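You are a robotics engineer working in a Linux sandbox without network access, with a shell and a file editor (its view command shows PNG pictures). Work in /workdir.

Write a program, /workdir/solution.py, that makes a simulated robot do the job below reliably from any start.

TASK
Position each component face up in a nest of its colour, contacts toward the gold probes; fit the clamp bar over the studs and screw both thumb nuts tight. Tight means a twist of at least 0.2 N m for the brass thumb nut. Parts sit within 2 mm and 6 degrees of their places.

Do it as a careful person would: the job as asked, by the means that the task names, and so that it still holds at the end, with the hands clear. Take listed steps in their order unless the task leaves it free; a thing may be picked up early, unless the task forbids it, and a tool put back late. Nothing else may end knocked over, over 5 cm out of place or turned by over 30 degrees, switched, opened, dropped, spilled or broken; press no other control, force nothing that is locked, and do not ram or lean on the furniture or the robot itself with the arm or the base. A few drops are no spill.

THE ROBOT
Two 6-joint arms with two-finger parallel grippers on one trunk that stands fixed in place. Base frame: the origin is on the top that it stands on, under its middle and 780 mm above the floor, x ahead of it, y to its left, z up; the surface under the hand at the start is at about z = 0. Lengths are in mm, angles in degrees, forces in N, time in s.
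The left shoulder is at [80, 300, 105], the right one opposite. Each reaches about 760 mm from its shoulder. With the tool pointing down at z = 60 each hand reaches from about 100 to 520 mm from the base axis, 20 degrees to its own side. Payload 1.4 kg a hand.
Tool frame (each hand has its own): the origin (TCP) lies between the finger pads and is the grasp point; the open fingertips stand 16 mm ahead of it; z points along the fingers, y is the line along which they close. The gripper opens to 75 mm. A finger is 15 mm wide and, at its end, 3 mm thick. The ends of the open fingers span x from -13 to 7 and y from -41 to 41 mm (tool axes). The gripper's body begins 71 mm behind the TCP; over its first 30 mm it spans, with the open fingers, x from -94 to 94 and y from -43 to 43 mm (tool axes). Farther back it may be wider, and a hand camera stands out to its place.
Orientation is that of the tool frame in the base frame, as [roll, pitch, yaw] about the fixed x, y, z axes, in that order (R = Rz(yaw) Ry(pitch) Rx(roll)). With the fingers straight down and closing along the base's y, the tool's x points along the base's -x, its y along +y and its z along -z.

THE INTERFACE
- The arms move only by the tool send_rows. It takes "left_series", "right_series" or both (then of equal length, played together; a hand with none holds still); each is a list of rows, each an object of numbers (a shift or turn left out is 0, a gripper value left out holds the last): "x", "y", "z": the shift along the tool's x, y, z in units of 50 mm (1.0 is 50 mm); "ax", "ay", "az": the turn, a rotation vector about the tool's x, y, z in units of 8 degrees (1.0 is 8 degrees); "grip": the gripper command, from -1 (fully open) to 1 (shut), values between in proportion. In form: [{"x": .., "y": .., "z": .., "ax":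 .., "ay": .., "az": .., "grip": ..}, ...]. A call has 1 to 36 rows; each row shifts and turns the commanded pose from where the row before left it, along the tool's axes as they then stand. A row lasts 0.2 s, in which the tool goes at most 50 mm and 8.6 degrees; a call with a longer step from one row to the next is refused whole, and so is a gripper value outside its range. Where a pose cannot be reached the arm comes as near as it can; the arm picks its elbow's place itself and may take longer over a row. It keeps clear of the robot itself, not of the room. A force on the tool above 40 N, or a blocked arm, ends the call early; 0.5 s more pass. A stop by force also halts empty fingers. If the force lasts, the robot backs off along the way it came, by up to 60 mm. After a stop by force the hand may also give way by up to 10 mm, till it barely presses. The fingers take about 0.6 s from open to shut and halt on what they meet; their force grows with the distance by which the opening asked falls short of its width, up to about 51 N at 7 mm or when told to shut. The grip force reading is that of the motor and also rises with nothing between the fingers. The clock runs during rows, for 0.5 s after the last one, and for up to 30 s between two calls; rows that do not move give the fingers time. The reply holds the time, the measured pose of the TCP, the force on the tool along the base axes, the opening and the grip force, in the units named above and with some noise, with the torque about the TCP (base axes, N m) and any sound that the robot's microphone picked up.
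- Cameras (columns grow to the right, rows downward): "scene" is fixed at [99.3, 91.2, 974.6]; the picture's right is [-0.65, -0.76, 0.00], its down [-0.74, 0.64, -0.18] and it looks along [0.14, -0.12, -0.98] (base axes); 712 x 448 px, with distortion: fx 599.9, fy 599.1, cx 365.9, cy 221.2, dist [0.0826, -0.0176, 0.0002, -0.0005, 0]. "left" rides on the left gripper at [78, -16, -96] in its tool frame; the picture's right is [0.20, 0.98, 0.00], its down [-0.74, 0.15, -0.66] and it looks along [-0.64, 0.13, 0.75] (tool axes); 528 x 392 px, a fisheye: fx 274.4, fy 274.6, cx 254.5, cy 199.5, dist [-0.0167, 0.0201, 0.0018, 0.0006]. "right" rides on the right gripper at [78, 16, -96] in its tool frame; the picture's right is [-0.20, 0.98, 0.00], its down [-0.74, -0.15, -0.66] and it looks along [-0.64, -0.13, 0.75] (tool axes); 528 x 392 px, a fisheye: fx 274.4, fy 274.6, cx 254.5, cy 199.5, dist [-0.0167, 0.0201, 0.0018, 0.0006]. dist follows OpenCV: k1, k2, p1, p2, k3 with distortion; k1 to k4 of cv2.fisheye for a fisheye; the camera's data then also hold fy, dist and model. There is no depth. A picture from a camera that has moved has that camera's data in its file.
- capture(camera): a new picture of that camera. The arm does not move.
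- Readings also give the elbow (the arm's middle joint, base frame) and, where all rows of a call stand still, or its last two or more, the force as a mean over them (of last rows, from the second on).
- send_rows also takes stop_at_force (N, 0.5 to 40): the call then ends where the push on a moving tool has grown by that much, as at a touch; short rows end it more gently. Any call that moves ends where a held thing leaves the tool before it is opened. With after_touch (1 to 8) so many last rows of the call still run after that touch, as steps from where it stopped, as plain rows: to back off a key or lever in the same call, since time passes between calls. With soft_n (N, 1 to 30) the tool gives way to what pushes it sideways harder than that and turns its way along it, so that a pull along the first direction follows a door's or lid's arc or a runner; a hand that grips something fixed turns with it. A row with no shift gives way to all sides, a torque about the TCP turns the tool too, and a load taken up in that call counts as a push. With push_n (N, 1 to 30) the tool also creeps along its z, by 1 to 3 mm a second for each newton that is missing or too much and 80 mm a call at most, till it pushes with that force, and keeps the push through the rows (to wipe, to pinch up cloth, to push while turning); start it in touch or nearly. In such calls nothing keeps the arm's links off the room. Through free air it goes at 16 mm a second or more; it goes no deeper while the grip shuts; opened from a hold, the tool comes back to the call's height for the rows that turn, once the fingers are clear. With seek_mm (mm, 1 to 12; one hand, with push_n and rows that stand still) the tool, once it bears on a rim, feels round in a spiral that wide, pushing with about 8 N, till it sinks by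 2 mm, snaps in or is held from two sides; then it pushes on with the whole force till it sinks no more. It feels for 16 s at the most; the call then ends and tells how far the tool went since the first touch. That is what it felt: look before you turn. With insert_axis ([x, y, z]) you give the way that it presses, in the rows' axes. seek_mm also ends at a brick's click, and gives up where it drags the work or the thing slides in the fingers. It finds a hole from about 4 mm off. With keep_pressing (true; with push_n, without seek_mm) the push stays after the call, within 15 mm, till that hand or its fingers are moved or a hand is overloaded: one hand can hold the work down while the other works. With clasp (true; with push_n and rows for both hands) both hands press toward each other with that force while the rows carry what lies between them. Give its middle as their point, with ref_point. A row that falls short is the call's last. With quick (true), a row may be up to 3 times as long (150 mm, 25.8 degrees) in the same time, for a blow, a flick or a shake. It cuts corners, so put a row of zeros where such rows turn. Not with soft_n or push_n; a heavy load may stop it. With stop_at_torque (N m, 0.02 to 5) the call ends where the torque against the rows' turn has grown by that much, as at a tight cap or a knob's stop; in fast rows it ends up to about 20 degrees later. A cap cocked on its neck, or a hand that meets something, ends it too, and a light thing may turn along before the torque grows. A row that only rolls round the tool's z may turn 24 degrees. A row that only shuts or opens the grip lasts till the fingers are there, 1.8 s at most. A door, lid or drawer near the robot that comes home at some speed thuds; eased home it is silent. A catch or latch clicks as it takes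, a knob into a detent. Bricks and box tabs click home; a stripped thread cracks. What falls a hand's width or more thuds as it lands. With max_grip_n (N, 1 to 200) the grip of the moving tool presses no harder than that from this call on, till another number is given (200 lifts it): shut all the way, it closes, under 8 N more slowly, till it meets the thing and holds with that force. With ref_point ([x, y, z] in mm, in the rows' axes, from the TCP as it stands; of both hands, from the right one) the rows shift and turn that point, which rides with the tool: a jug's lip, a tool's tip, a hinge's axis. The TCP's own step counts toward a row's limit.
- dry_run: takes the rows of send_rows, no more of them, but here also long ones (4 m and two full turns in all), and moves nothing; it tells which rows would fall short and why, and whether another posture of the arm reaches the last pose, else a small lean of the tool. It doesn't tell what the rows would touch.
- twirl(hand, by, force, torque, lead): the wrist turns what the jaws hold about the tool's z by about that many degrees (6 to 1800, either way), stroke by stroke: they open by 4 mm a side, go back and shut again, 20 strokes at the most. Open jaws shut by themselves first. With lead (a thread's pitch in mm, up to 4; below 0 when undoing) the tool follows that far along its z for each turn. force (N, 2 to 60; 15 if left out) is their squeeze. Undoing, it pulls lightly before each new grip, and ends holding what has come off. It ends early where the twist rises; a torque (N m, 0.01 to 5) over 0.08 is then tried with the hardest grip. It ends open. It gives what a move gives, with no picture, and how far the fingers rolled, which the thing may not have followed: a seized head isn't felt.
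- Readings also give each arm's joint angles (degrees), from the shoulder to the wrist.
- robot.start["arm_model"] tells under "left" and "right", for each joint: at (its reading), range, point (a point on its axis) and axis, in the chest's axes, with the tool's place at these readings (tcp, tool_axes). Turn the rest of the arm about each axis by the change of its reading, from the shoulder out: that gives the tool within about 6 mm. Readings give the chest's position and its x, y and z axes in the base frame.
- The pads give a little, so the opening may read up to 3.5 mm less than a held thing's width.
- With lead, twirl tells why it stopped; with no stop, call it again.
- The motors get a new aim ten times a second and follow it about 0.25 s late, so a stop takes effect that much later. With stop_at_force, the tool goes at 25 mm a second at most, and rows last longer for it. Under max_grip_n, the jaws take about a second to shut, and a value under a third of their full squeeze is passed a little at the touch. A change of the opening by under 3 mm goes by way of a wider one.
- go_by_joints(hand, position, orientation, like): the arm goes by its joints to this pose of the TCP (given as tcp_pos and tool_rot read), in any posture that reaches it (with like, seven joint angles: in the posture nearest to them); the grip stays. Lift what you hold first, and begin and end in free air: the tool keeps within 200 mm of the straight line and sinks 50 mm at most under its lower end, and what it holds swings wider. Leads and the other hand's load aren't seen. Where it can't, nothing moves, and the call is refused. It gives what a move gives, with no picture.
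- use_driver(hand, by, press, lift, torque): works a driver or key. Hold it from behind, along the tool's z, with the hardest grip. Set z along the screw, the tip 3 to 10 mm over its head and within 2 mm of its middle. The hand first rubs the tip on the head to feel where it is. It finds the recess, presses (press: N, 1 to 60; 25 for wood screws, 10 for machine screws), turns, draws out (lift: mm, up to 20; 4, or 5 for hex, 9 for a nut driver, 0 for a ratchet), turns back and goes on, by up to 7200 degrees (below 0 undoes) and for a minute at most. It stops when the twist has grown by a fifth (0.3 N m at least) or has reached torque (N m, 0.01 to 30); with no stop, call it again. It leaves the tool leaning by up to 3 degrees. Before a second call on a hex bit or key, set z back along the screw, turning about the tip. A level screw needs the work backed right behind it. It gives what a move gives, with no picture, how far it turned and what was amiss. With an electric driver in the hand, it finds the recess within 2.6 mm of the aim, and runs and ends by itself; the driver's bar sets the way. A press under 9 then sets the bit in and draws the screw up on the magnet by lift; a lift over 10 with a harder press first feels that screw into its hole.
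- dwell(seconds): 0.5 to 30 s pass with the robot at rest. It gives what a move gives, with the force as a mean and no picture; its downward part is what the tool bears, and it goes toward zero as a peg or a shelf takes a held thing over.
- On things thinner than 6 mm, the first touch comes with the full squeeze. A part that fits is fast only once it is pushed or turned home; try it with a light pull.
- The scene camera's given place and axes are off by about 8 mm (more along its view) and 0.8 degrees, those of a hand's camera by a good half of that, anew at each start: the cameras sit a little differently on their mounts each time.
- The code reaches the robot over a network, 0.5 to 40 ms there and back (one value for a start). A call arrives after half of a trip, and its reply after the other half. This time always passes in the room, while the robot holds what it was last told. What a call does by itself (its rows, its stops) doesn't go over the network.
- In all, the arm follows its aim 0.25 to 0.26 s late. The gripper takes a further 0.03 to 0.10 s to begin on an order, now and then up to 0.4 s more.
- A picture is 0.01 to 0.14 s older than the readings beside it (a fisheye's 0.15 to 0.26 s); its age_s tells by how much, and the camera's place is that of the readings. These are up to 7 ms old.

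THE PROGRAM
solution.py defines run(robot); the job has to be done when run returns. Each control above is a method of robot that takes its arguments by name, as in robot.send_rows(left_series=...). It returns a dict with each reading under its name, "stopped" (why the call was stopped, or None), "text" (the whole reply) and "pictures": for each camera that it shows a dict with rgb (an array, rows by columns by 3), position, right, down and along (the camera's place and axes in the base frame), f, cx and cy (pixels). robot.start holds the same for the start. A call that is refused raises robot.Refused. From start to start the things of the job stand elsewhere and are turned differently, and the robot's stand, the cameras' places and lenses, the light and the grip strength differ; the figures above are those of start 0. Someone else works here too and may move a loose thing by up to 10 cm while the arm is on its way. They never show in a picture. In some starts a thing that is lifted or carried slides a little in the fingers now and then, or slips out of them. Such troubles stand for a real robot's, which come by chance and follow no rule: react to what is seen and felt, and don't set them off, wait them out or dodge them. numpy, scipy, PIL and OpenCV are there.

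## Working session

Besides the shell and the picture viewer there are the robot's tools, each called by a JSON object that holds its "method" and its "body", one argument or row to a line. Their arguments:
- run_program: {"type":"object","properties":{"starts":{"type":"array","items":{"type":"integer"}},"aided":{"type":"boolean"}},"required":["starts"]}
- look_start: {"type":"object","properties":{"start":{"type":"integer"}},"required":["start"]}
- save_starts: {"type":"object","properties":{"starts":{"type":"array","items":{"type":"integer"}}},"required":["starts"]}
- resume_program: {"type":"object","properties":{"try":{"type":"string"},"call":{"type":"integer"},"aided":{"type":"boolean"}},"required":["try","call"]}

Start 0 reads:
time: 0.0
left_tcp_pos: [397.1, 297.0, 125.0]
left_tool_rot: [-179.8, -0.8, 180.0]
left_ft_force: [-0.2, -0.5, -0.4]
left_ft_torque: [0.05, -0.02, -0.02]
left_gripper_width: 75.1
left_finger_force: 0.0
left_joint angles: [0.4, 25.4, 0.0, 73.6, 81.9, 89.8, 0.4]
left_elbow: [192.9, 298.9, 344.1]
right_tcp_pos: [304.2, -297.1, 125.9]
right_tool_rot: [179.8, -1.1, 179.9]
right_ft_force: [-0.9, 0.0, 0.5]
right_ft_torque: [0.0, -0.01, 0.01]
right_gripper_width: 75.1
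right_finger_force: 0.0
right_joint angles: [0.4, 4.4, 0.0, 100.0, 76.6, 89.8, 0.6]
right_elbow: [99.9, -300.1, 367.9]
chest position: [0.1, 0.2, 105.0]
chest axes: [[1.0, 0.0, 0.0], [0.0, 1.0, 0.0], [0.0, 0.0, 1.0]]
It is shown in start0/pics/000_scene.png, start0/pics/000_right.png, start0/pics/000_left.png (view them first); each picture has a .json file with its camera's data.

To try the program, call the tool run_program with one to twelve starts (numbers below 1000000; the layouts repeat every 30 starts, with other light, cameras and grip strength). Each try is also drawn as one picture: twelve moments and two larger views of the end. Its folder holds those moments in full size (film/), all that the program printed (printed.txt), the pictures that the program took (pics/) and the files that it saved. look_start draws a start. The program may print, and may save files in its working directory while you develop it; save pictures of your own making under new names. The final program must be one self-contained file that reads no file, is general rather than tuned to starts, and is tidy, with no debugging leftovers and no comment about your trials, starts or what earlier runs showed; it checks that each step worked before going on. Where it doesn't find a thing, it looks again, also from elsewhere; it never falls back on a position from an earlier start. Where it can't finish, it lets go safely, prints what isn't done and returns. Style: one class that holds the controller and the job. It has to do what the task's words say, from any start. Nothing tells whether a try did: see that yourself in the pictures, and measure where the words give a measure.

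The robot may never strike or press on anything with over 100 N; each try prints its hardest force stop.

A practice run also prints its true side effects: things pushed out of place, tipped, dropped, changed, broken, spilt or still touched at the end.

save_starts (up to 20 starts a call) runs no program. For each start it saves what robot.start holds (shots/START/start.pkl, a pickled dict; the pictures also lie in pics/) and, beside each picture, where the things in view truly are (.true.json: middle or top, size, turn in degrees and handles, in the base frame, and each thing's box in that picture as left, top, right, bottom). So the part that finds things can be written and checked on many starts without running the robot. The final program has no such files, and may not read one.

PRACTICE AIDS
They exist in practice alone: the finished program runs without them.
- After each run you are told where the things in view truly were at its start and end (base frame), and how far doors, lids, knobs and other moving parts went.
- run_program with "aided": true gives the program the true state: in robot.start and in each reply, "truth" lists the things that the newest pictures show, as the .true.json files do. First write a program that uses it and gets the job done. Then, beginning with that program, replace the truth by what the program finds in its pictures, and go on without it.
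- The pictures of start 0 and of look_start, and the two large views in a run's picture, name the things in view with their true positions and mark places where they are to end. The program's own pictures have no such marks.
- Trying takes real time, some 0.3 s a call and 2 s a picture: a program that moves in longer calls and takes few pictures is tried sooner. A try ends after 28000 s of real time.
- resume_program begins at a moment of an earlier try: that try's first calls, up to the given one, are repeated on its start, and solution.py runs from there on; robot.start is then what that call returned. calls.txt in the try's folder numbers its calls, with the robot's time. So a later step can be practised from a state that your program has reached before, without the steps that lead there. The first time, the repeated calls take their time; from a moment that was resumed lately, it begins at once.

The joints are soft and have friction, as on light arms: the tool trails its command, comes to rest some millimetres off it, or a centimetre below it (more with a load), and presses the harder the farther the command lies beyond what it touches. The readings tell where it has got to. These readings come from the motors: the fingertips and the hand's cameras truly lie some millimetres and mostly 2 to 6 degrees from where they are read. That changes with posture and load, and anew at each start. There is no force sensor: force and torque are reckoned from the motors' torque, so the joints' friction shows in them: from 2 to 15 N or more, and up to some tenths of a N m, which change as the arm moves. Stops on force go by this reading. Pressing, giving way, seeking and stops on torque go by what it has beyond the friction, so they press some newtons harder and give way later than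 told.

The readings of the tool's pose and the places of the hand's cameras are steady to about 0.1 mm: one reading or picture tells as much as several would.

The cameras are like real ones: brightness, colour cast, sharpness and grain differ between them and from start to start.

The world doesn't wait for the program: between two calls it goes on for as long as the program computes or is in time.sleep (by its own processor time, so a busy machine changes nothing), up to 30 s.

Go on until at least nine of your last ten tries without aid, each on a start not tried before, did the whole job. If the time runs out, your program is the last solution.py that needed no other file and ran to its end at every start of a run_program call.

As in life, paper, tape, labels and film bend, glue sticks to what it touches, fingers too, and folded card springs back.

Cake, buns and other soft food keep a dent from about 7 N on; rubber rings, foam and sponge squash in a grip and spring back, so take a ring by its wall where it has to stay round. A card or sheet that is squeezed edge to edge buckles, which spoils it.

```bash
cd /workdir && ls -laR . | head -50 && cat start0/pics/*.json; nproc; python3 -c "import cv2, scipy, numpy; print(cv2.__version__, scipy.__version__, numpy.__version__)"
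```

```text
.:
total 16
drwxr-xr-x  4 agent agent 4096 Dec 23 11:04 .
drwxr-xr-x 22 root  root  4096 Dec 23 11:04 ..
drwxr-xr-x  2 agent agent 4096 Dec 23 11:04 pics
drwxr-xr-x  3 agent agent 4096 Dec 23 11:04 start0

./pics:
total 8
drwxr-xr-x 2 agent agent 4096 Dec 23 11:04 .
drwxr-xr-x 4 agent agent 4096 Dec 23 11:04 ..

./start0:
total 12
drwxr-xr-x 3 agent agent 4096 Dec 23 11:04 .
drwxr-xr-x 4 agent agent 4096 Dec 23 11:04 ..
drwxr-xr-x 2 agent agent 4096 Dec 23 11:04 pics

./start0/pics:
total 1108
drwxr-xr-x 2 agent agent   4096 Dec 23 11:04 .
drwxr-xr-x 3 agent agent   4096 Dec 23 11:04 ..
-rw-r--r-- 1 agent agent    270 Jan  1  1970 000_left.json
-rw-r--r-- 1 agent agent 272494 Jan  1  1970 000_left.png
-rw-r--r-- 1 agent agent    273 Jan  1  1970 000_right.json
-rw-r--r-- 1 agent agent 329185 Jan  1  1970 000_right.png
-rw-r--r-- 1 agent agent    273 Jan  1  1970 000_scene.json
-rw-r--r-- 1 agent agent 505660 Jan  1  1970 000_scene.png
{"position": [320.5, 281.0, 222.9], "right": [-0.2032, 0.9791, 0.0005], "down": [0.7477, 0.155, 0.6456], "along": [0.6321, 0.1316, -0.7637], "f": 274.4, "cx": 254.5, "cy": 199.5, "fy": 274.6, "dist": [-0.0167, 0.0201, 0.0018, 0.0006], "model": "fisheye", "age_s": 0.153}{"position": [227.6, -281.0, 223.7], "right": [0.2054, 0.9787, -0.0001], "down": [0.7504, -0.1574, 0.642], "along": [0.6283, -0.1318, -0.7667], "f": 274.4, "cx": 254.5, "cy": 199.5, "fy": 274.6, "dist": [-0.0167, 0.0201, 0.0018, 0.0006], "model": "fisheye", "age_s": 0.199}{"position": [99.3, 91.2, 974.6], "right": [-0.6527, -0.7577, 0.0], "down": [-0.7448, 0.6416, -0.1833], "along": [0.1389, -0.1196, -0.9831], "f": 599.9, "cx": 365.9, "cy": 221.2, "fy": 599.1, "dist": [0.0826, -0.0176, 0.0002, -0.0005, 0], "model": "radial", "age_s": 0.095}2
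4.12.0 1.16.1 2.3.5
```

View /workdir/start0/pics/000_scene.png

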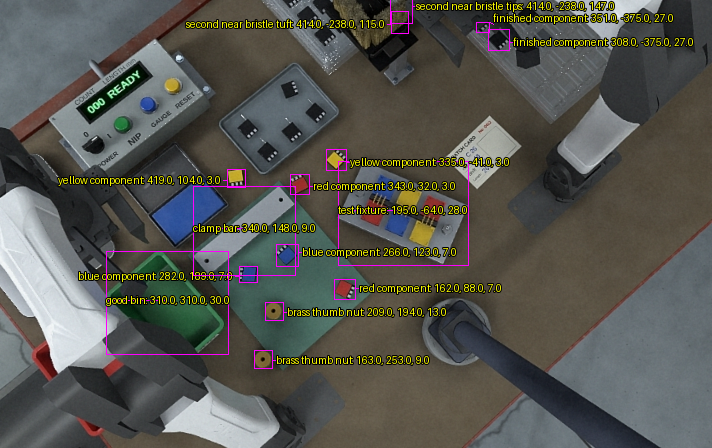

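View /workdir/start0/pics/000_right.png

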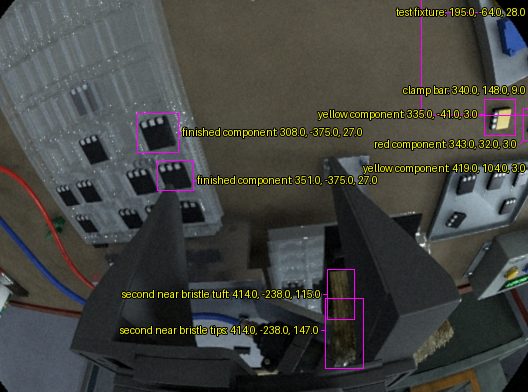

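View /workdir/start0/pics/000_left.png

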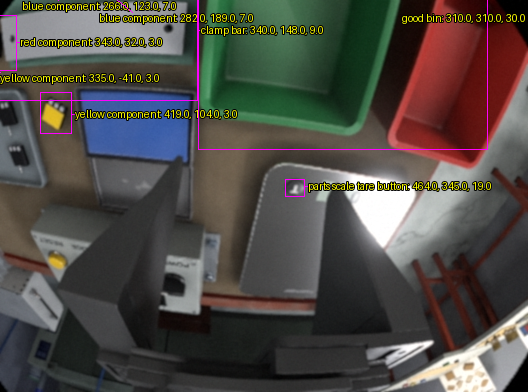

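{"method": "save_starts", "body": {
  "starts": [0,1,2,3,4,5,6,7,8,9,10,11,12,13,14,15,16,17,18,19]
}}

```text
shots/0: start.pkl, pics/000_scene.true.json, pics/000_right.true.json, pics/000_left.true.json
shots/1: start.pkl, pics/000_scene.true.json, pics/000_right.true.json, pics/000_left.true.json
shots/2: start.pkl, pics/000_scene.true.json, pics/000_right.true.json, pics/000_left.true.json
shots/3: start.pkl, pics/000_scene.true.json, pics/000_right.true.json, pics/000_left.true.json
shots/4: start.pkl, pics/000_scene.true.json, pics/000_right.true.json, pics/000_left.true.json
shots/5: start.pkl, pics/000_scene.true.json, pics/000_right.true.json, pics/000_left.true.json
shots/6: start.pkl, pics/000_scene.true.json, pics/000_right.true.json, pics/000_left.true.json
shots/7: start.pkl, pics/000_scene.true.json, pics/000_right.true.json, pics/000_left.true.json
shots/8: start.pkl, pics/000_scene.true.json, pics/000_right.true.json, pics/000_left.true.json
shots/9: start.pkl, pics/000_scene.true.json, pics/000_right.true.json, pics/000_left.true.json
shots/10: start.pkl, pics/000_scene.true.json, pics/000_right.true.json, pics/000_left.true.json
shots/11: start.pkl, pics/000_scene.true.json, pics/000_right.true.json, pics/000_left.true.json
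shots/12: start.pkl, pics/000_scene.true.json, pics/000_right.true.json, pics/000_left.true.json
shots/13: start.pkl, pics/000_scene.true.json, pics/000_right.true.json, pics/000_left.true.json
shots/14: start.pkl, pics/000_scene.true.json, pics/000_right.true.json, pics/000_left.true.json
shots/15: start.pkl, pics/000_scene.true.json, pics/000_right.true.json, pics/000_left.true.json
shots/16: start.pkl, pics/000_scene.true.json, pics/000_right.true.json, pics/000_left.true.json
shots/17: start.pkl, pics/000_scene.true.json, pics/000_right.true.json, pics/000_left.true.json
shots/18: start.pkl, pics/000_scene.true.json, pics/000_right.true.json, pics/000_left.true.json
shots/19: start.pkl, pics/000_scene.true.json, pics/000_right.true.json, pics/000_left.true.json
```

```bash
cd /workdir && ls -R shots | head -30; cat shots/0/pics/*scene*.true.json; python3 -c "
import pickle
d=pickle.load(open('shots/0/start.pkl','rb'))
for k,v in d.items():
    if k!='pictures': print(k,v)
for k,v in d['pictures'].items():
    print(k,{a:b for a,b in v.items() if a!='rgb'})
"
```

```text
shots:
0
1
10
11
12
13
14
15
16
17
18
19
2
3
4
5
6
7
8
9

shots/0:
pics
start.pkl

shots/0/pics:
000_left.json
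000_left.png
000_left.true.json
{"time_s": 0.0, "things": [{"name": "test fixture", "centre": [195.0, -64.0, 28.0], "size": [184.0, 104.0, 57.0], "yaw": -155.0, "tilt": 0, "foot_top_z": [0.0, 57.0], "box": [338, 161, 468, 265]}, {"name": "red component", "centre": [162.0, 88.0, 7.0], "size": [24.0, 26.0, 6.0], "yaw": -66.0, "tilt": 0, "foot_top_z": [4.0, 11.0], "box": [334, 279, 355, 299]}, {"name": "blue component", "centre": [266.0, 123.0, 7.0], "size": [24.0, 26.0, 6.0], "yaw": 92.0, "tilt": 0, "foot_top_z": [4.0, 11.0], "box": [276, 244, 298, 266]}, {"name": "yellow component", "centre": [419.0, 104.0, 3.0], "size": [24.0, 26.0, 6.0], "yaw": -121.0, "tilt": 0, "foot_top_z": [0.0, 7.0], "box": [227, 169, 245, 187]}, {"name": "blue component", "centre": [282.0, 189.0, 7.0], "size": [24.0, 26.0, 6.0], "yaw": 135.0, "tilt": 0, "foot_top_z": [4.0, 11.0], "box": [239, 266, 257, 282]}, {"name": "yellow component", "centre": [335.0, -41.0, 3.0], "size": [24.0, 26.0, 6.0], "yaw": 7.0, "tilt": 0, "foot_top_z": [0.0, 7.0], "box": [326, 149, 346, 170]}, {"name": "red component", "centre": [343.0, 32.0, 3.0], "size": [24.0, 26.0, 6.0], "yaw": 76.0, "tilt": 0, "foot_top_z": [0.0, 7.0], "box": [290, 174, 309, 194]}, {"name": "clamp bar", "centre": [340.0, 148.0, 9.0], "size": [176.0, 40.0, 10.0], "yaw": -90.0, "tilt": 0, "foot_top_z": [4.0, 14.0], "box": [193, 186, 295, 275]}, {"name": "brass thumb nut", "centre": [209.0, 194.0, 13.0], "size": [26.0, 26.0, 17.0], "yaw": 56.0, "tilt": 0, "foot_top_z": [4.0, 21.0], "box": [265, 302, 283, 320]}, {"name": "brass thumb nut", "centre": [163.0, 253.0, 9.0], "size": [26.0, 26.0, 17.0], "yaw": 4.0, "tilt": 0, "foot_top_z": [0.0, 17.0], "box": [254, 350, 272, 368]}, {"name": "second near bristle tuft", "centre": [414.0, -238.0, 115.0], "moves":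 "turns", "axis": [0.01, -1.0, 0.0], "pivot": [414.0, -238.0, 97.0], "now": -0.0, "shut_open": [0.0, 50.0], "box": [391, 11, 408, 33]}, {"name": "finished component", "centre": [308.0, -375.0, 27.0], "size": [24.0, 26.0, 6.0], "yaw": -89.0, "tilt": 0, "foot_top_z": [24.0, 30.0], "box": [488, 29, 509, 50]}, {"name": "second near bristle tips", "centre": [414.0, -238.0, 147.0], "moves": "slides", "axis": [0.0, 0.0, -1.0], "now": -0.0, "shut_open": [0.0, 28.0], "box": [390, -8, 412, 23]}, {"name": "finished component", "centre": [351.0, -375.0, 27.0], "size": [24.0, 26.0, 6.0], "yaw": -90.0, "tilt": 0, "foot_top_z": [24.0, 30.0], "box": [476, 22, 489, 32]}, {"name": "parts scale tare button", "centre": [464.0, 345.0, 19.0], "handles": [[464.0, 345.0, 21.0]], "moves": "slides", "axis": [0.0, 0.0, -1.0], "now": -0.0, "shut_open": [0.0, 2.0]}, {"name": "good bin", "centre": [310.0, 310.0, 30.0], "size": [100.0, 150.0, 60.0], "yaw": -88.0, "tilt": 0, "foot_top_z": [0.0, 60.0], "box": [106, 251, 228, 354]}]}stopped None
text time: 0.0
left_tcp_pos: [397.1, 297.0, 125.0]
left_tool_rot: [-179.8, -0.8, 180.0]
left_ft_force: [-0.2, -0.5, -0.4]
left_ft_torque: [0.05, -0.02, -0.02]
left_gripper_width: 75.1
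left_finger_force: 0.0
left_joint angles: [0.4, 25.4, 0.0, 73.6, 81.9, 89.8, 0.4]
left_elbow: [192.9, 298.9, 344.1]
right_tcp_pos: [304.2, -297.1, 125.9]
right_tool_rot: [179.8, -1.1, 179.9]
right_ft_force: [-0.9, 0.0, 0.5]
right_ft_torque: [0.0, -0.01, 0.01]
right_gripper_width: 75.1
right_finger_force: 0.0
right_joint angles: [0.4, 4.4, 0.0, 100.0, 76.6, 89.8, 0.6]
right_elbow: [99.9, -300.1, 367.9]
chest position: [0.1, 0.2, 105.0]
chest axes: [[1.0, 0.0, 0.0], [0.0, 1.0, 0.0], [0.0, 0.0, 1.0]]
time 0.0
left_tcp_pos [397.1, 297.0, 125.0]
left_tool_rot [-179.8, -0.8, 180.0]
left_ft_force [-0.2, -0.5, -0.4]
left_ft_torque [0.05, -0.02, -0.02]
left_gripper_width 75.1
left_finger_force 0.0
left_joint angles [0.4, 25.4, 0.0, 73.6, 81.9, 89.8, 0.4]
left_elbow [192.9, 298.9, 344.1]
right_tcp_pos [304.2, -297.1, 125.9]
right_tool_rot [179.8, -1.1, 179.9]
right_ft_force [-0.9, 0.0, 0.5]
right_ft_torque [0.0, -0.01, 0.01]
right_gripper_width 75.1
right_finger_force 0.0
right_joint angles [0.4, 4.4, 0.0, 100.0, 76.6, 89.8, 0.6]
right_elbow [99.9, -300.1, 367.9]
chest position [0.1, 0.2, 105.0]
chest axes [[1.0, 0.0, 0.0], [0.0, 1.0, 0.0], [0.0, 0.0, 1.0]]
arm_model {'left': {'at': [0.38, 25.36, 0.0, 73.6, 81.85, 89.83, 0.42], 'range': [[-148.0, 173.0], [-88.0, 118.0], [0.0, 0.0], [2.0, 175.0], [-88.0, 88.0], [2.0, 178.0], [-118.0, 118.0]], 'point': [[60.0, 300.0, -40.9], [80.0, 299.8, 0.0], [80.0, 299.8, 0.0], [193.1, 299.1, 238.6], [444.4, 297.4, 259.7], [482.9, 297.2, 185.1], [442.9, 297.3, 150.4]], 'axis': [[0.0, 0.0, -1.0], [0.0067, 1.0, 0.0], [0.0, 0.0, 0.0], [0.0067, 1.0, 0.0], [0.0067, 1.0, 0.0], [0.9999, -0.0067, -0.0143], [0.0143, 0.0028, 0.9999]], 'slides': [False, False, False, False, False, False, False], 'tcp': [397.0, 296.9, 20.0], 'tool_axes': [[-0.9999, -0.0005,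 0.0143], [-0.0006, 1.0, -0.0028], [-0.0143, -0.0028, -0.9999]]}, 'right': {'at': [0.45, 4.45, 0.0, 100.02, 76.6, 89.8, 0.56], 'range': [[-148.0, 173.0], [-88.0, 118.0], [0.0, 0.0], [2.0, 175.0], [-88.0, 88.0], [2.0, 178.0], [-118.0, 118.0]], 'point': [[60.0, -300.0, -40.9], [80.0, -299.8, 0.0], [80.0, -299.8, 0.0], [100.5, -299.7, 263.2], [352.7, -297.7, 260.1], [390.8, -297.4, 185.4], [350.6, -297.6, 150.8]], 'axis': [[0.0, 0.0, 1.0], [-0.0078, 1.0, 0.0], [0.0, 0.0, 0.0], [-0.0078, 1.0, 0.0], [-0.0078, 1.0, 0.0], [-0.9998, -0.0078, 0.0186], [-0.0186, 0.0033, -0.9998]], 'slides': [False, False, False, False, False, False, False], 'tcp': [304.2, -297.1, 20.7], 'tool_axes': [[-0.9998, 0.0019, 0.0186], [0.0019, 1.0, 0.0033], [-0.0186, 0.0033, -0.9998]]}}
scene {'position': array([ 99.3,  91.2, 974.6]), 'right': array([-0.6527, -0.7577,  0.    ]), 'down': array([-0.7448,  0.6416, -0.1833]), 'along': array([ 0.1389, -0.1196, -0.9831]), 'f': 599.9, 'cx': 365.9, 'cy': 221.2, 'fy': 599.1, 'dist': array([ 0.0826, -0.0176,  0.0002, -0.0005,  0.    ]), 'model': 'radial', 'age_s': 0.095}
right {'position': array([ 227.6, -281. ,  223.7]), 'right': array([ 2.054e-01,  9.787e-01, -1.000e-04]), 'down': array([ 0.7504, -0.1574,  0.642 ]), 'along': array([ 0.6283, -0.1318, -0.7667]), 'f': 274.4, 'cx': 254.5, 'cy': 199.5, 'fy': 274.6, 'dist': array([-0.0167,  0.0201,  0.0018,  0.0006]), 'model': 'fisheye', 'age_s': 0.199}
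left {'position': array([320.5, 281. , 222.9]), 'right': array([-2.032e-01,  9.791e-01,  5.000e-04]), 'down': array([0.7477, 0.155 , 0.6456]), 'along': array([ 0.6321,  0.1316, -0.7637]), 'f': 274.4, 'cx': 254.5, 'cy': 199.5, 'fy': 274.6, 'dist': array([-0.0167,  0.0201,  0.0018,  0.0006]), 'model': 'fisheye', 'age_s': 0.153}
```

```bash
cd /workdir && mkdir -p dev && python3 -c "
import cv2, numpy as np
for g in range(4):
    ims=[cv2.imread(f'shots/{i}/pics/000_scene.png') for i in range(g*6,min(g*6+6,20))]
    while len(ims)<6: ims.append(ims[0]*0)
    cv2.imwrite(f'dev/m{g}.png',np.vstack([np.hstack(ims[i:i+2]) for i in (0,2,4)]))
"
python3 -c "
import json,pickle
for i in range(20):
    d=json.load(open(f'shots/{i}/pics/000_scene.true.json'))
    s=pickle.load(open(f'shots/{i}/start.pkl','rb'))
    print(i, s['left_tcp_pos'], s['right_tcp_pos'], s['pictures']['scene']['position'], s['pictures']['scene']['along'], s['pictures']['scene']['f'], s['pictures']['left']['f'],s['pictures']['scene']['rgb'].shape,s['pictures']['left']['rgb'].shape)
    for t in d['things']:
        if any(k in t['name'] for k in ['fixture','red comp','blue comp','yellow comp','clamp','nut']): print('   ',t['name'],t['centre'],t.get('size'),t.get('yaw'),t.get('tilt'))
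    print('   others:',[t['name'] for t in d['things'] if not any(k in t['name'] for k in ['fixture','red comp','blue comp','yellow comp','clamp','nut'])])
"
```

```text
0 [397.1, 297.0, 125.0] [304.2, -297.1, 125.9] [ 99.3  91.2 974.6] [ 0.1389 -0.1196 -0.9831] 599.9 274.4 (448, 712, 3) (392, 528, 3)
    test fixture [195.0, -64.0, 28.0] [184.0, 104.0, 57.0] -155.0 0
    red component [162.0, 88.0, 7.0] [24.0, 26.0, 6.0] -66.0 0
    blue component [266.0, 123.0, 7.0] [24.0, 26.0, 6.0] 92.0 0
    yellow component [419.0, 104.0, 3.0] [24.0, 26.0, 6.0] -121.0 0
    blue component [282.0, 189.0, 7.0] [24.0, 26.0, 6.0] 135.0 0
    yellow component [335.0, -41.0, 3.0] [24.0, 26.0, 6.0] 7.0 0
    red component [343.0, 32.0, 3.0] [24.0, 26.0, 6.0] 76.0 0
    clamp bar [340.0, 148.0, 9.0] [176.0, 40.0, 10.0] -90.0 0
    brass thumb nut [209.0, 194.0, 13.0] [26.0, 26.0, 17.0] 56.0 0
    brass thumb nut [163.0, 253.0, 9.0] [26.0, 26.0, 17.0] 4.0 0
   others: ['second near bristle tuft', 'finished component', 'second near bristle tips', 'finished component', 'parts scale tare button', 'good bin']
1 [396.5, 296.8, 127.1] [396.4, -296.7, 123.1] [ 487.6 -171.9  931.2] [-0.3266  0.231  -0.9165] 599.9 274.4 (448, 712, 3) (392, 528, 3)
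    test fixture [227.0, -63.0, 29.0] [184.0, 104.0, 57.0] -141.0 0
    red component [464.0, 158.0, 3.0] [24.0, 26.0, 6.0] -139.0 0
    blue component [283.0, 219.0, 7.0] [24.0, 26.0, 6.0] -96.0 0
    yellow component [334.0, 274.0, 7.0] [24.0, 26.0, 6.0] -162.0 0
    blue component [238.0, 176.0, 7.0] [24.0, 26.0, 6.0] 136.0 0
    yellow component [233.0, 344.0, 3.0] [24.0, 26.0, 6.0] 139.0 0
    red component [316.0, 106.0, 7.0] [24.0, 26.0, 6.0] 0.0 0
    clamp bar [390.0, 198.0, 9.0] [176.0, 40.0, 10.0] -90.0 0
    brass thumb nut [403.0, 51.0, 9.0] [26.0, 26.0, 17.0] -34.0 0
    brass thumb nut [302.0, 148.0, 13.0] [26.0, 26.0, 17.0] 74.0 0
   others: ['finished component', 'finished component', 'finished component', 'finished component', 'finished component', 'second near bristle tuft']
2 [396.1, 296.6, 117.0] [396.9, -296.7, 122.2] [ 423.5 -199.9  984.7] [-0.2543  0.3489 -0.902 ] 599.9 274.4 (448, 712, 3) (392, 528, 3)
    test fixture [235.0, 120.0, 28.0] [184.0, 104.0, 57.0] -27.0 0
    red component [211.0, 270.0, 7.0] [24.0, 26.0, 6.0] 137.0 0
    blue component [250.0, 414.0, 7.0] [24.0, 26.0, 6.0] -125.0 0
    yellow component [329.0, 255.0, 7.0] [24.0, 26.0, 6.0] 97.0 0
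    blue component [331.0, 400.0, 7.0] [24.0, 26.0, 6.0] -73.0 0
    yellow component [398.0, 214.0, 3.0] [24.0, 26.0, 6.0] -139.0 0
    red component [270.0, 348.0, 7.0] [24.0, 26.0, 6.0] 122.0 0
    clamp bar [390.0, 348.0, 9.0] [176.0, 40.0, 10.0] -90.0 0
    brass thumb nut [227.0, 490.0, 9.0] [26.0, 26.0, 17.0] 154.0 0
    brass thumb nut [270.0, 240.0, 11.0] [26.0, 26.0, 17.0] 179.0 45
   others: ['air hose', 'finished component', 'finished component', 'finished component', 'finished component', 'finished component']
3 [397.1, 297.0, 114.2] [398.3, -296.5, 121.4] [  36.3  -50.2 1028.4] [ 0.2211  0.1371 -0.9656] 599.9 274.4 (448, 712, 3) (392, 528, 3)
    test fixture [220.0, 100.0, 28.0] [184.0, 104.0, 57.0] 0.0 0
    red component [162.0, 288.0, 7.0] [24.0, 26.0, 6.0] -66.0 0
    blue component [197.0, 468.0, 3.0] [24.0, 26.0, 6.0] -108.0 0
    yellow component [200.0, 359.0, 7.0] [24.0, 26.0, 6.0] -122.0 0
    blue component [240.0, 273.0, 7.0] [24.0, 26.0, 6.0] 49.0 0
    yellow component [288.0, 263.0, 7.0] [24.0, 26.0, 6.0] 106.0 0
    red component [245.0, 316.0, 7.0] [24.0, 26.0, 6.0] -84.0 0
    clamp bar [340.0, 348.0, 9.0] [176.0, 40.0, 10.0] -90.0 0
    brass thumb nut [216.0, 189.0, 9.0] [26.0, 26.0, 17.0] -174.0 0
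    brass thumb nut [348.0, 209.0, 9.0] [26.0, 26.0, 17.0] -35.0 0
   others: ['air hose', 'finished component', 'finished component', 'finished component', 'finished component', 'raw component']
4 [396.0, 296.5, 118.1] [395.2, -296.4, 123.4] [ 262.5 -143.7  991.4] [-0.0304  0.1682 -0.9853] 452.2 274.4 (448, 712, 3) (392, 528, 3)
    test fixture [345.0, -103.0, 28.0] [184.0, 104.0, 57.0] 92.0 0
    red component [222.0, 182.0, 7.0] [24.0, 26.0, 6.0] 116.0 0
    blue component [214.0, 348.0, 3.0] [24.0, 26.0, 6.0] -134.0 0
    yellow component [361.0, 49.0, 3.0] [24.0, 26.0, 6.0] 23.0 0
    blue component [272.0, 140.0, 7.0] [24.0, 26.0, 6.0] -102.0 0
    yellow component [253.0, 257.0, 7.0] [24.0, 26.0, 6.0] -146.0 0
    red component [308.0, 40.0, 3.0] [24.0, 26.0, 6.0] -100.0 0
    clamp bar [390.0, 198.0, 9.0] [176.0, 40.0, 10.0] -90.0 0
    brass thumb nut [306.0, 261.0, 13.0] [26.0, 26.0, 17.0] -65.0 0
    brass thumb nut [343.0, 207.0, 13.0] [26.0, 26.0, 17.0] 88.0 0
   others: ['finished component', 'finished component', 'finished component', 'finished component', 'good bin', 'finished component']
5 [188.0, 628.3, 116.6] [396.1, -296.6, 122.4] [  33.8  121.7 1092.8] [ 0.223  -0.0269 -0.9744] 599.9 274.4 (448, 712, 3) (392, 528, 3)
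    test fixture [278.0, 140.0, 28.0] [184.0, 104.0, 57.0] 96.0 0
    red component [274.0, 287.0, 7.0] [24.0, 26.0, 6.0] 166.0 0
    blue component [243.0, 405.0, 7.0] [24.0, 26.0, 6.0] 142.0 0
    yellow component [210.0, 346.0, 7.0] [24.0, 26.0, 6.0] 73.0 0
    blue component [390.0, 218.0, 3.0] [24.0, 26.0, 6.0] -38.0 0
    yellow component [238.0, 489.0, 3.0] [24.0, 26.0, 6.0] -131.0 0
    red component [380.0, 152.0, 3.0] [24.0, 26.0, 6.0] -81.0 0
    clamp bar [390.0, 348.0, 9.0] [176.0, 40.0, 10.0] -90.0 0
    brass thumb nut [335.0, 427.0, 13.0] [26.0, 26.0, 17.0] 2.0 0
    brass thumb nut [327.0, 314.0, 13.0] [26.0, 26.0, 17.0] -90.0 0
   others: ['air hose', 'finished component', 'finished component', 'finished component', 'finished component', 'finished component']
6 [396.3, 296.3, 116.9] [396.1, -296.5, 122.3] [ 250.2 -232.1  970.7] [-0.0899  0.3552 -0.9305] 599.9 274.4 (448, 712, 3) (392, 528, 3)
    test fixture [223.0, 34.0, 28.0] [184.0, 104.0, 57.0] 23.0 0
    red component [223.0, 159.0, 7.0] [24.0, 26.0, 6.0] 107.0 0
    blue component [225.0, 291.0, 7.0] [24.0, 26.0, 6.0] 6.0 0
    yellow component [242.0, 345.0, 7.0] [24.0, 26.0, 6.0] -102.0 16
    blue component [271.0, 169.0, 7.0] [24.0, 26.0, 6.0] 28.0 0
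    yellow component [221.0, 394.0, 3.0] [24.0, 26.0, 6.0] 85.0 0
    red component [219.0, 204.0, 7.0] [24.0, 26.0, 6.0] 91.0 0
    clamp bar [390.0, 248.0, 9.0] [176.0, 40.0, 10.0] -90.0 0
    brass thumb nut [318.0, 322.0, 13.0] [26.0, 26.0, 17.0] 176.0 0
    brass thumb nut [341.0, 145.0, 11.0] [26.0, 26.0, 17.0] 97.0 48
   others: ['finished component', 'finished component', 'finished component', 'finished component', 'finished component', 'finished component']
7 [396.3, 296.7, 131.6] [300.5, -296.7, 127.6] [-15.2  57.7 949.5] [ 0.1897 -0.0382 -0.9811] 599.9 274.4 (448, 712, 3) (392, 528, 3)
    test fixture [228.0, -89.0, 28.0] [184.0, 104.0, 57.0] 126.0 0
    red component [207.0, 50.0, 7.0] [24.0, 26.0, 6.0] -148.0 12
    blue component [187.0, 221.0, 7.0] [24.0, 26.0, 6.0] -54.0 0
    yellow component [170.0, 276.0, 3.0] [24.0, 26.0, 6.0] -33.0 0
    blue component [284.0, 76.0, 7.0] [24.0, 26.0, 6.0] -63.0 0
    yellow component [293.0, 196.0, 7.0] [24.0, 26.0, 6.0] -14.0 0
    red component [220.0, 148.0, 7.0] [24.0, 26.0, 6.0] 122.0 0
    clamp bar [340.0, 148.0, 9.0] [176.0, 40.0, 10.0] -90.0 0
    brass thumb nut [435.0, 102.0, 9.0] [26.0, 26.0, 17.0] 167.0 0
    brass thumb nut [289.0, 143.0, 13.0] [26.0, 26.0, 17.0] -24.0 0
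   others: ['finished component', 'second near bristle tuft', 'second near bristle tips', 'finished component', 'parts scale tare button', 'good bin']
8 [398.4, 296.8, 113.5] [304.9, -296.7, 126.4] [274.2  11.5 998.7] [-0.0652 -0.0872 -0.9941] 369.6 274.4 (448, 712, 3) (392, 528, 3)
    test fixture [183.0, -65.0, 28.0] [184.0, 104.0, 57.0] 146.0 0
    red component [172.0, 129.0, 7.0] [24.0, 26.0, 6.0] -143.0 0
    blue component [222.0, 100.0, 7.0] [24.0, 26.0, 6.0] 109.0 0
    yellow component [170.0, 188.0, 7.0] [24.0, 26.0, 6.0] 43.0 0
    blue component [333.0, -29.0, 3.0] [24.0, 26.0, 6.0] -12.0 0
    yellow component [281.0, 69.0, 7.0] [24.0, 26.0, 6.0] -179.0 0
    red component [174.0, 85.0, 7.0] [24.0, 26.0, 6.0] -100.0 0
    clamp bar [340.0, 148.0, 9.0] [176.0, 40.0, 10.0] -90.0 0
    brass thumb nut [269.0, 220.0, 13.0] [26.0, 26.0, 17.0] 39.0 0
    brass thumb nut [271.0, 139.0, 13.0] [26.0, 26.0, 17.0] 101.0 0
   others: ['second near bristle tuft', 'parts scale tare button', 'second near bristle tips', 'finished component', 'good bin', 'finished component']
9 [397.1, 296.2, 107.6] [302.2, -297.0, 127.1] [  69.3   51.  1003.6] [ 0.1089 -0.0065 -0.994 ] 582.8 274.4 (448, 712, 3) (392, 528, 3)
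    test fixture [228.0, -68.0, 28.0] [184.0, 104.0, 57.0] -91.0 0
    red component [185.0, 253.0, 6.0] [24.0, 26.0, 6.0] -80.0 10
    blue component [256.0, 211.0, 7.0] [24.0, 26.0, 6.0] -14.0 0
    yellow component [160.0, 146.0, 7.0] [24.0, 26.0, 6.0] 73.0 0
    blue component [162.0, 65.0, 7.0] [24.0, 26.0, 6.0] 101.0 0
    yellow component [265.0, 75.0, 7.0] [24.0, 26.0, 6.0] 83.0 0
    red component [220.0, 148.0, 7.0] [24.0, 26.0, 6.0] 122.0 0
    clamp bar [340.0, 148.0, 9.0] [176.0, 40.0, 10.0] -90.0 0
    brass thumb nut [358.0, -17.0, 9.0] [26.0, 26.0, 17.0] 7.0 0
    brass thumb nut [276.0, 165.0, 13.0] [26.0, 26.0, 17.0] 13.0 0
   others: ['parts scale tare button', 'good bin', 'second near bristle tuft', 'finished component', 'second near bristle tips', 'finished component']
10 [189.1, 628.2, 95.8] [395.5, -296.6, 123.6] [ 137.1  -77.4 1080.4] [ 0.1674  0.1605 -0.9727] 518.0 274.4 (448, 712, 3) (392, 528, 3)
    test fixture [171.0, 144.0, 29.0] [184.0, 104.0, 57.0] -82.0 0
    red component [162.0, 338.0, 7.0] [24.0, 26.0, 6.0] -66.0 0
    blue component [273.0, 481.0, 7.0] [24.0, 26.0, 6.0] -8.0 0
    yellow component [188.0, 407.0, 7.0] [24.0, 26.0, 6.0] 46.0 0
    blue component [222.0, 340.0, 7.0] [24.0, 26.0, 6.0] -102.0 0
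    yellow component [176.0, 530.0, 3.0] [24.0, 26.0, 6.0] 137.0 0
    red component [323.0, 262.0, 3.0] [24.0, 26.0, 6.0] -170.0 0
    clamp bar [340.0, 398.0, 9.0] [176.0, 40.0, 10.0] -90.0 0
    brass thumb nut [238.0, 383.0, 13.0] [26.0, 26.0, 17.0] -86.0 0
    brass thumb nut [215.0, 472.0, 13.0] [26.0, 26.0, 17.0] 0.0 0
   others: ['air hose', 'finished component', 'finished component', 'terminal block', 'finished component', 'air hose']
11 [397.7, 296.2, 115.9] [397.8, -296.4, 124.6] [-31.3 -49.5 946.7] [ 0.2976  0.054  -0.9532] 599.9 274.4 (448, 712, 3) (392, 528, 3)
    test fixture [245.0, -26.0, 28.0] [184.0, 104.0, 57.0] -76.0 0
    red component [231.0, 339.0, 3.0] [24.0, 26.0, 6.0] -63.0 0
    blue component [228.0, 238.0, 7.0] [24.0, 26.0, 6.0] 174.0 0
    yellow component [234.0, 192.0, 7.0] [24.0, 26.0, 6.0] -14.0 0
    blue component [366.0, 0.0, 3.0] [24.0, 26.0, 6.0] -114.0 0
    yellow component [295.0, 119.0, 7.0] [24.0, 26.0, 6.0] -96.0 0
    red component [363.0, 68.0, 3.0] [24.0, 26.0, 6.0] -179.0 0
    clamp bar [390.0, 198.0, 9.0] [176.0, 40.0, 10.0] -90.0 0
    brass thumb nut [453.0, 158.0, 9.0] [26.0, 26.0, 17.0] 61.0 0
    brass thumb nut [326.0, 207.0, 13.0] [26.0, 26.0, 17.0] 119.0 0
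   others: ['finished component', 'finished component', 'finished component', 'finished component', 'good bin', 'finished component']
12 [396.4, 296.6, 111.6] [397.8, -296.4, 121.2] [ 318.5 -106.  1022.5] [-0.051   0.1364 -0.9893] 449.1 274.4 (448, 712, 3) (392, 528, 3)
    test fixture [291.0, 98.0, 28.0] [184.0, 104.0, 57.0] 156.0 0
    red component [218.0, 403.0, 6.0] [24.0, 26.0, 6.0] 176.0 10
    blue component [270.0, 356.0, 7.0] [24.0, 26.0, 6.0] -161.0 0
    yellow component [246.0, 247.0, 7.0] [24.0, 26.0, 6.0] -57.0 0
    blue component [339.0, 368.0, 7.0] [24.0, 26.0, 6.0] 52.0 0
    yellow component [254.0, 447.0, 3.0] [24.0, 26.0, 6.0] 91.0 0
    red component [270.0, 298.0, 7.0] [24.0, 26.0, 6.0] 122.0 0
    clamp bar [390.0, 298.0, 9.0] [176.0, 40.0, 10.0] -90.0 0
    brass thumb nut [474.0, 260.0, 9.0] [26.0, 26.0, 17.0] 75.0 0
    brass thumb nut [327.0, 264.0, 13.0] [26.0, 26.0, 17.0] -90.0 0
   others: ['finished component', 'finished component', 'finished component', 'air hose', 'finished component', 'finished component']
13 [396.4, 297.0, 116.4] [396.3, -296.7, 121.9] [   7.6   15.3 1051.5] [ 0.2614  0.1182 -0.958 ] 590.1 274.4 (448, 712, 3) (392, 528, 3)
    test fixture [224.0, 159.0, 28.0] [184.0, 104.0, 57.0] 21.0 0
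    red component [212.0, 338.0, 7.0] [24.0, 26.0, 6.0] -66.0 0
    blue component [243.0, 291.0, 6.0] [24.0, 26.0, 6.0] 159.0 8
    yellow component [268.0, 344.0, 7.0] [24.0, 26.0, 6.0] 94.0 0
    blue component [231.0, 547.0, 3.0] [24.0, 26.0, 6.0] -44.0 0
    yellow component [259.0, 411.0, 7.0] [24.0, 26.0, 6.0] -172.0 0
    red component [399.0, 239.0, 3.0] [24.0, 26.0, 6.0] 27.0 0
    clamp bar [390.0, 398.0, 9.0] [176.0, 40.0, 10.0] -90.0 0
    brass thumb nut [319.0, 282.0, 9.0] [26.0, 26.0, 17.0] 136.0 0
    brass thumb nut [234.0, 479.0, 13.0] [26.0, 26.0, 17.0] 45.0 0
   others: ['air hose', 'finished component', 'finished component', 'finished component', 'raw component', 'terminal block']
14 [187.5, 627.7, 116.6] [397.0, -296.5, 121.6] [ 330.4  179.1 1116.8] [-0.0172 -0.0234 -0.9996] 599.9 274.4 (448, 712, 3) (392, 528, 3)
    test fixture [284.0, 165.0, 28.0] [184.0, 104.0, 57.0] -50.0 0
    red component [212.0, 338.0, 7.0] [24.0, 26.0, 6.0] -66.0 0
    blue component [219.0, 294.0, 6.0] [24.0, 26.0, 6.0] -177.0 11
    yellow component [241.0, 408.0, 7.0] [24.0, 26.0, 6.0] 136.0 0
    blue component [286.0, 447.0, 7.0] [24.0, 26.0, 6.0] 164.0 0
    yellow component [241.0, 461.0, 7.0] [24.0, 26.0, 6.0] 93.0 0
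    red component [339.0, 475.0, 7.0] [24.0, 26.0, 6.0] -69.0 0
    clamp bar [390.0, 398.0, 9.0] [176.0, 40.0, 10.0] -90.0 0
    brass thumb nut [230.0, 527.0, 9.0] [26.0, 26.0, 17.0] 67.0 0
    brass thumb nut [281.0, 336.0, 13.0] [26.0, 26.0, 17.0] 115.0 0
   others: ['air hose', 'finished component', 'finished component', 'finished component', 'terminal block', 'finished component']
15 [396.9, 296.6, 124.4] [396.2, -296.9, 122.5] [538.1  99.  916. ] [-0.3981 -0.0086 -0.9173] 599.9 274.4 (448, 712, 3) (392, 528, 3)
    test fixture [285.0, -18.0, 28.0] [184.0, 104.0, 57.0] -90.0 0
    red component [212.0, 138.0, 7.0] [24.0, 26.0, 6.0] -66.0 0
    blue component [277.0, 276.0, 7.0] [24.0, 26.0, 6.0] 7.0 0
    yellow component [227.0, 242.0, 7.0] [24.0, 26.0, 6.0] -104.0 0
    blue component [392.0, 32.0, 3.0] [24.0, 26.0, 6.0] 66.0 0
    yellow component [334.0, 104.0, 7.0] [24.0, 26.0, 6.0] 59.0 0
    red component [320.0, 156.0, 7.0] [24.0, 26.0, 6.0] 36.0 0
    clamp bar [390.0, 198.0, 9.0] [176.0, 40.0, 10.0] -90.0 0
    brass thumb nut [257.0, 147.0, 13.0] [26.0, 26.0, 17.0] 84.0 0
    brass thumb nut [337.0, 207.0, 13.0] [26.0, 26.0, 17.0] 93.0 0
   others: ['finished component', 'finished component', 'finished component', 'finished component', 'finished component', 'finished component']
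16 [397.1, 296.8, 124.5] [396.9, -297.2, 122.3] [ 235.9 -151.4  979.9] [-0.0204  0.1799 -0.9835] 452.8 274.4 (448, 712, 3) (392, 528, 3)
    test fixture [226.0, 46.0, 28.0] [184.0, 104.0, 57.0] 158.0 0
    red component [385.0, 57.0, 3.0] [24.0, 26.0, 6.0] -28.0 0
    blue component [462.0, 206.0, 3.0] [24.0, 26.0, 6.0] -17.0 0
    yellow component [332.0, 326.0, 7.0] [24.0, 26.0, 6.0] 78.0 0
    blue component [226.0, 205.0, 7.0] [24.0, 26.0, 6.0] -49.0 0
    yellow component [224.0, 331.0, 7.0] [24.0, 26.0, 6.0] -164.0 0
    red component [260.0, 273.0, 7.0] [24.0, 26.0, 6.0] 66.0 0
    clamp bar [390.0, 248.0, 9.0] [176.0, 40.0, 10.0] -90.0 0
    brass thumb nut [403.0, 112.0, 9.0] [26.0, 26.0, 17.0] 164.0 0
    brass thumb nut [327.0, 268.0, 13.0] [26.0, 26.0, 17.0] -74.0 0
   others: ['finished component', 'finished component', 'finished component', 'finished component', 'finished component', 'finished component']
17 [398.7, 296.8, 114.9] [394.5, -296.6, 127.2] [ 41.7 -75.1 967.2] [ 0.2029  0.0913 -0.9749] 598.4 274.4 (448, 712, 3) (392, 528, 3)
    test fixture [262.0, -58.0, 29.0] [184.0, 104.0, 57.0] 90.0 0
    red component [453.0, 157.0, 3.0] [24.0, 26.0, 6.0] 20.0 0
    blue component [251.0, 347.0, 3.0] [24.0, 26.0, 6.0] 179.0 0
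    yellow component [272.0, 206.0, 7.0] [24.0, 26.0, 6.0] -125.0 0
    blue component [285.0, 256.0, 7.0] [24.0, 26.0, 6.0] -120.0 0
    yellow component [210.0, 229.0, 7.0] [24.0, 26.0, 6.0] 169.0 0
    red component [212.0, 102.0, 7.0] [24.0, 26.0, 6.0] 108.0 16
    clamp bar [388.0, 169.0, 9.0] [176.0, 40.0, 10.0] -93.0 0
    brass thumb nut [329.0, 192.0, 13.0] [26.0, 26.0, 17.0] 107.0 0
    brass thumb nut [357.0, 5.0, 9.0] [26.0, 26.0, 17.0] -122.0 0
   others: ['finished component', 'finished component', 'finished component', 'finished component', 'good bin', 'finished component']
18 [395.7, 296.5, 117.3] [397.0, -297.3, 122.5] [ 134.2 -199.2  981.2] [ 0.0696  0.3364 -0.9391] 599.9 274.4 (448, 712, 3) (392, 528, 3)
    test fixture [310.0, 48.0, 28.0] [184.0, 104.0, 57.0] -4.0 0
    red component [259.0, 237.0, 7.0] [24.0, 26.0, 6.0] 27.0 0
    blue component [217.0, 397.0, 3.0] [24.0, 26.0, 6.0] -175.0 0
    yellow component [284.0, 298.0, 7.0] [24.0, 26.0, 6.0] -162.0 0
    blue component [272.0, 190.0, 7.0] [24.0, 26.0, 6.0] -102.0 0
    yellow component [224.0, 307.0, 7.0] [24.0, 26.0, 6.0] -70.0 0
    red component [254.0, 353.0, 6.0] [24.0, 26.0, 6.0] -18.0 9
    clamp bar [390.0, 248.0, 9.0] [176.0, 40.0, 10.0] -90.0 0
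    brass thumb nut [326.0, 230.0, 13.0] [26.0, 26.0, 17.0] 81.0 0
    brass thumb nut [330.0, 177.0, 13.0] [26.0, 26.0, 17.0] 31.0 0
   others: ['finished component', 'finished component', 'finished component', 'finished component', 'finished component', 'finished component']
19 [396.6, 297.1, 116.8] [396.4, -297.0, 122.2] [ 177.8 -222.7  990.7] [ 0.0112  0.4007 -0.9162] 599.9 274.4 (448, 712, 3) (392, 528, 3)
    test fixture [226.0, 70.0, 28.0] [184.0, 104.0, 57.0] 45.0 0
    red component [246.0, 444.0, 3.0] [24.0, 26.0, 6.0] 20.0 0
    blue component [365.0, 97.0, 3.0] [24.0, 26.0, 6.0] -48.0 0
    yellow component [222.0, 259.0, 7.0] [24.0, 26.0, 6.0] 175.0 0
    blue component [293.0, 212.0, 7.0] [24.0, 26.0, 6.0] -139.0 0
    yellow component [213.0, 358.0, 7.0] [24.0, 26.0, 6.0] 8.0 0
    red component [315.0, 265.0, 7.0] [24.0, 26.0, 6.0] 11.0 0
    clamp bar [390.0, 298.0, 9.0] [176.0, 40.0, 10.0] -90.0 0
    brass thumb nut [390.0, 158.0, 9.0] [26.0, 26.0, 17.0] 92.0 0
    brass thumb nut [337.0, 364.0, 13.0] [26.0, 26.0, 17.0] -56.0 0
   others: ['finished component', 'finished component', 'finished component', 'air hose', 'finished component', 'finished component']
```

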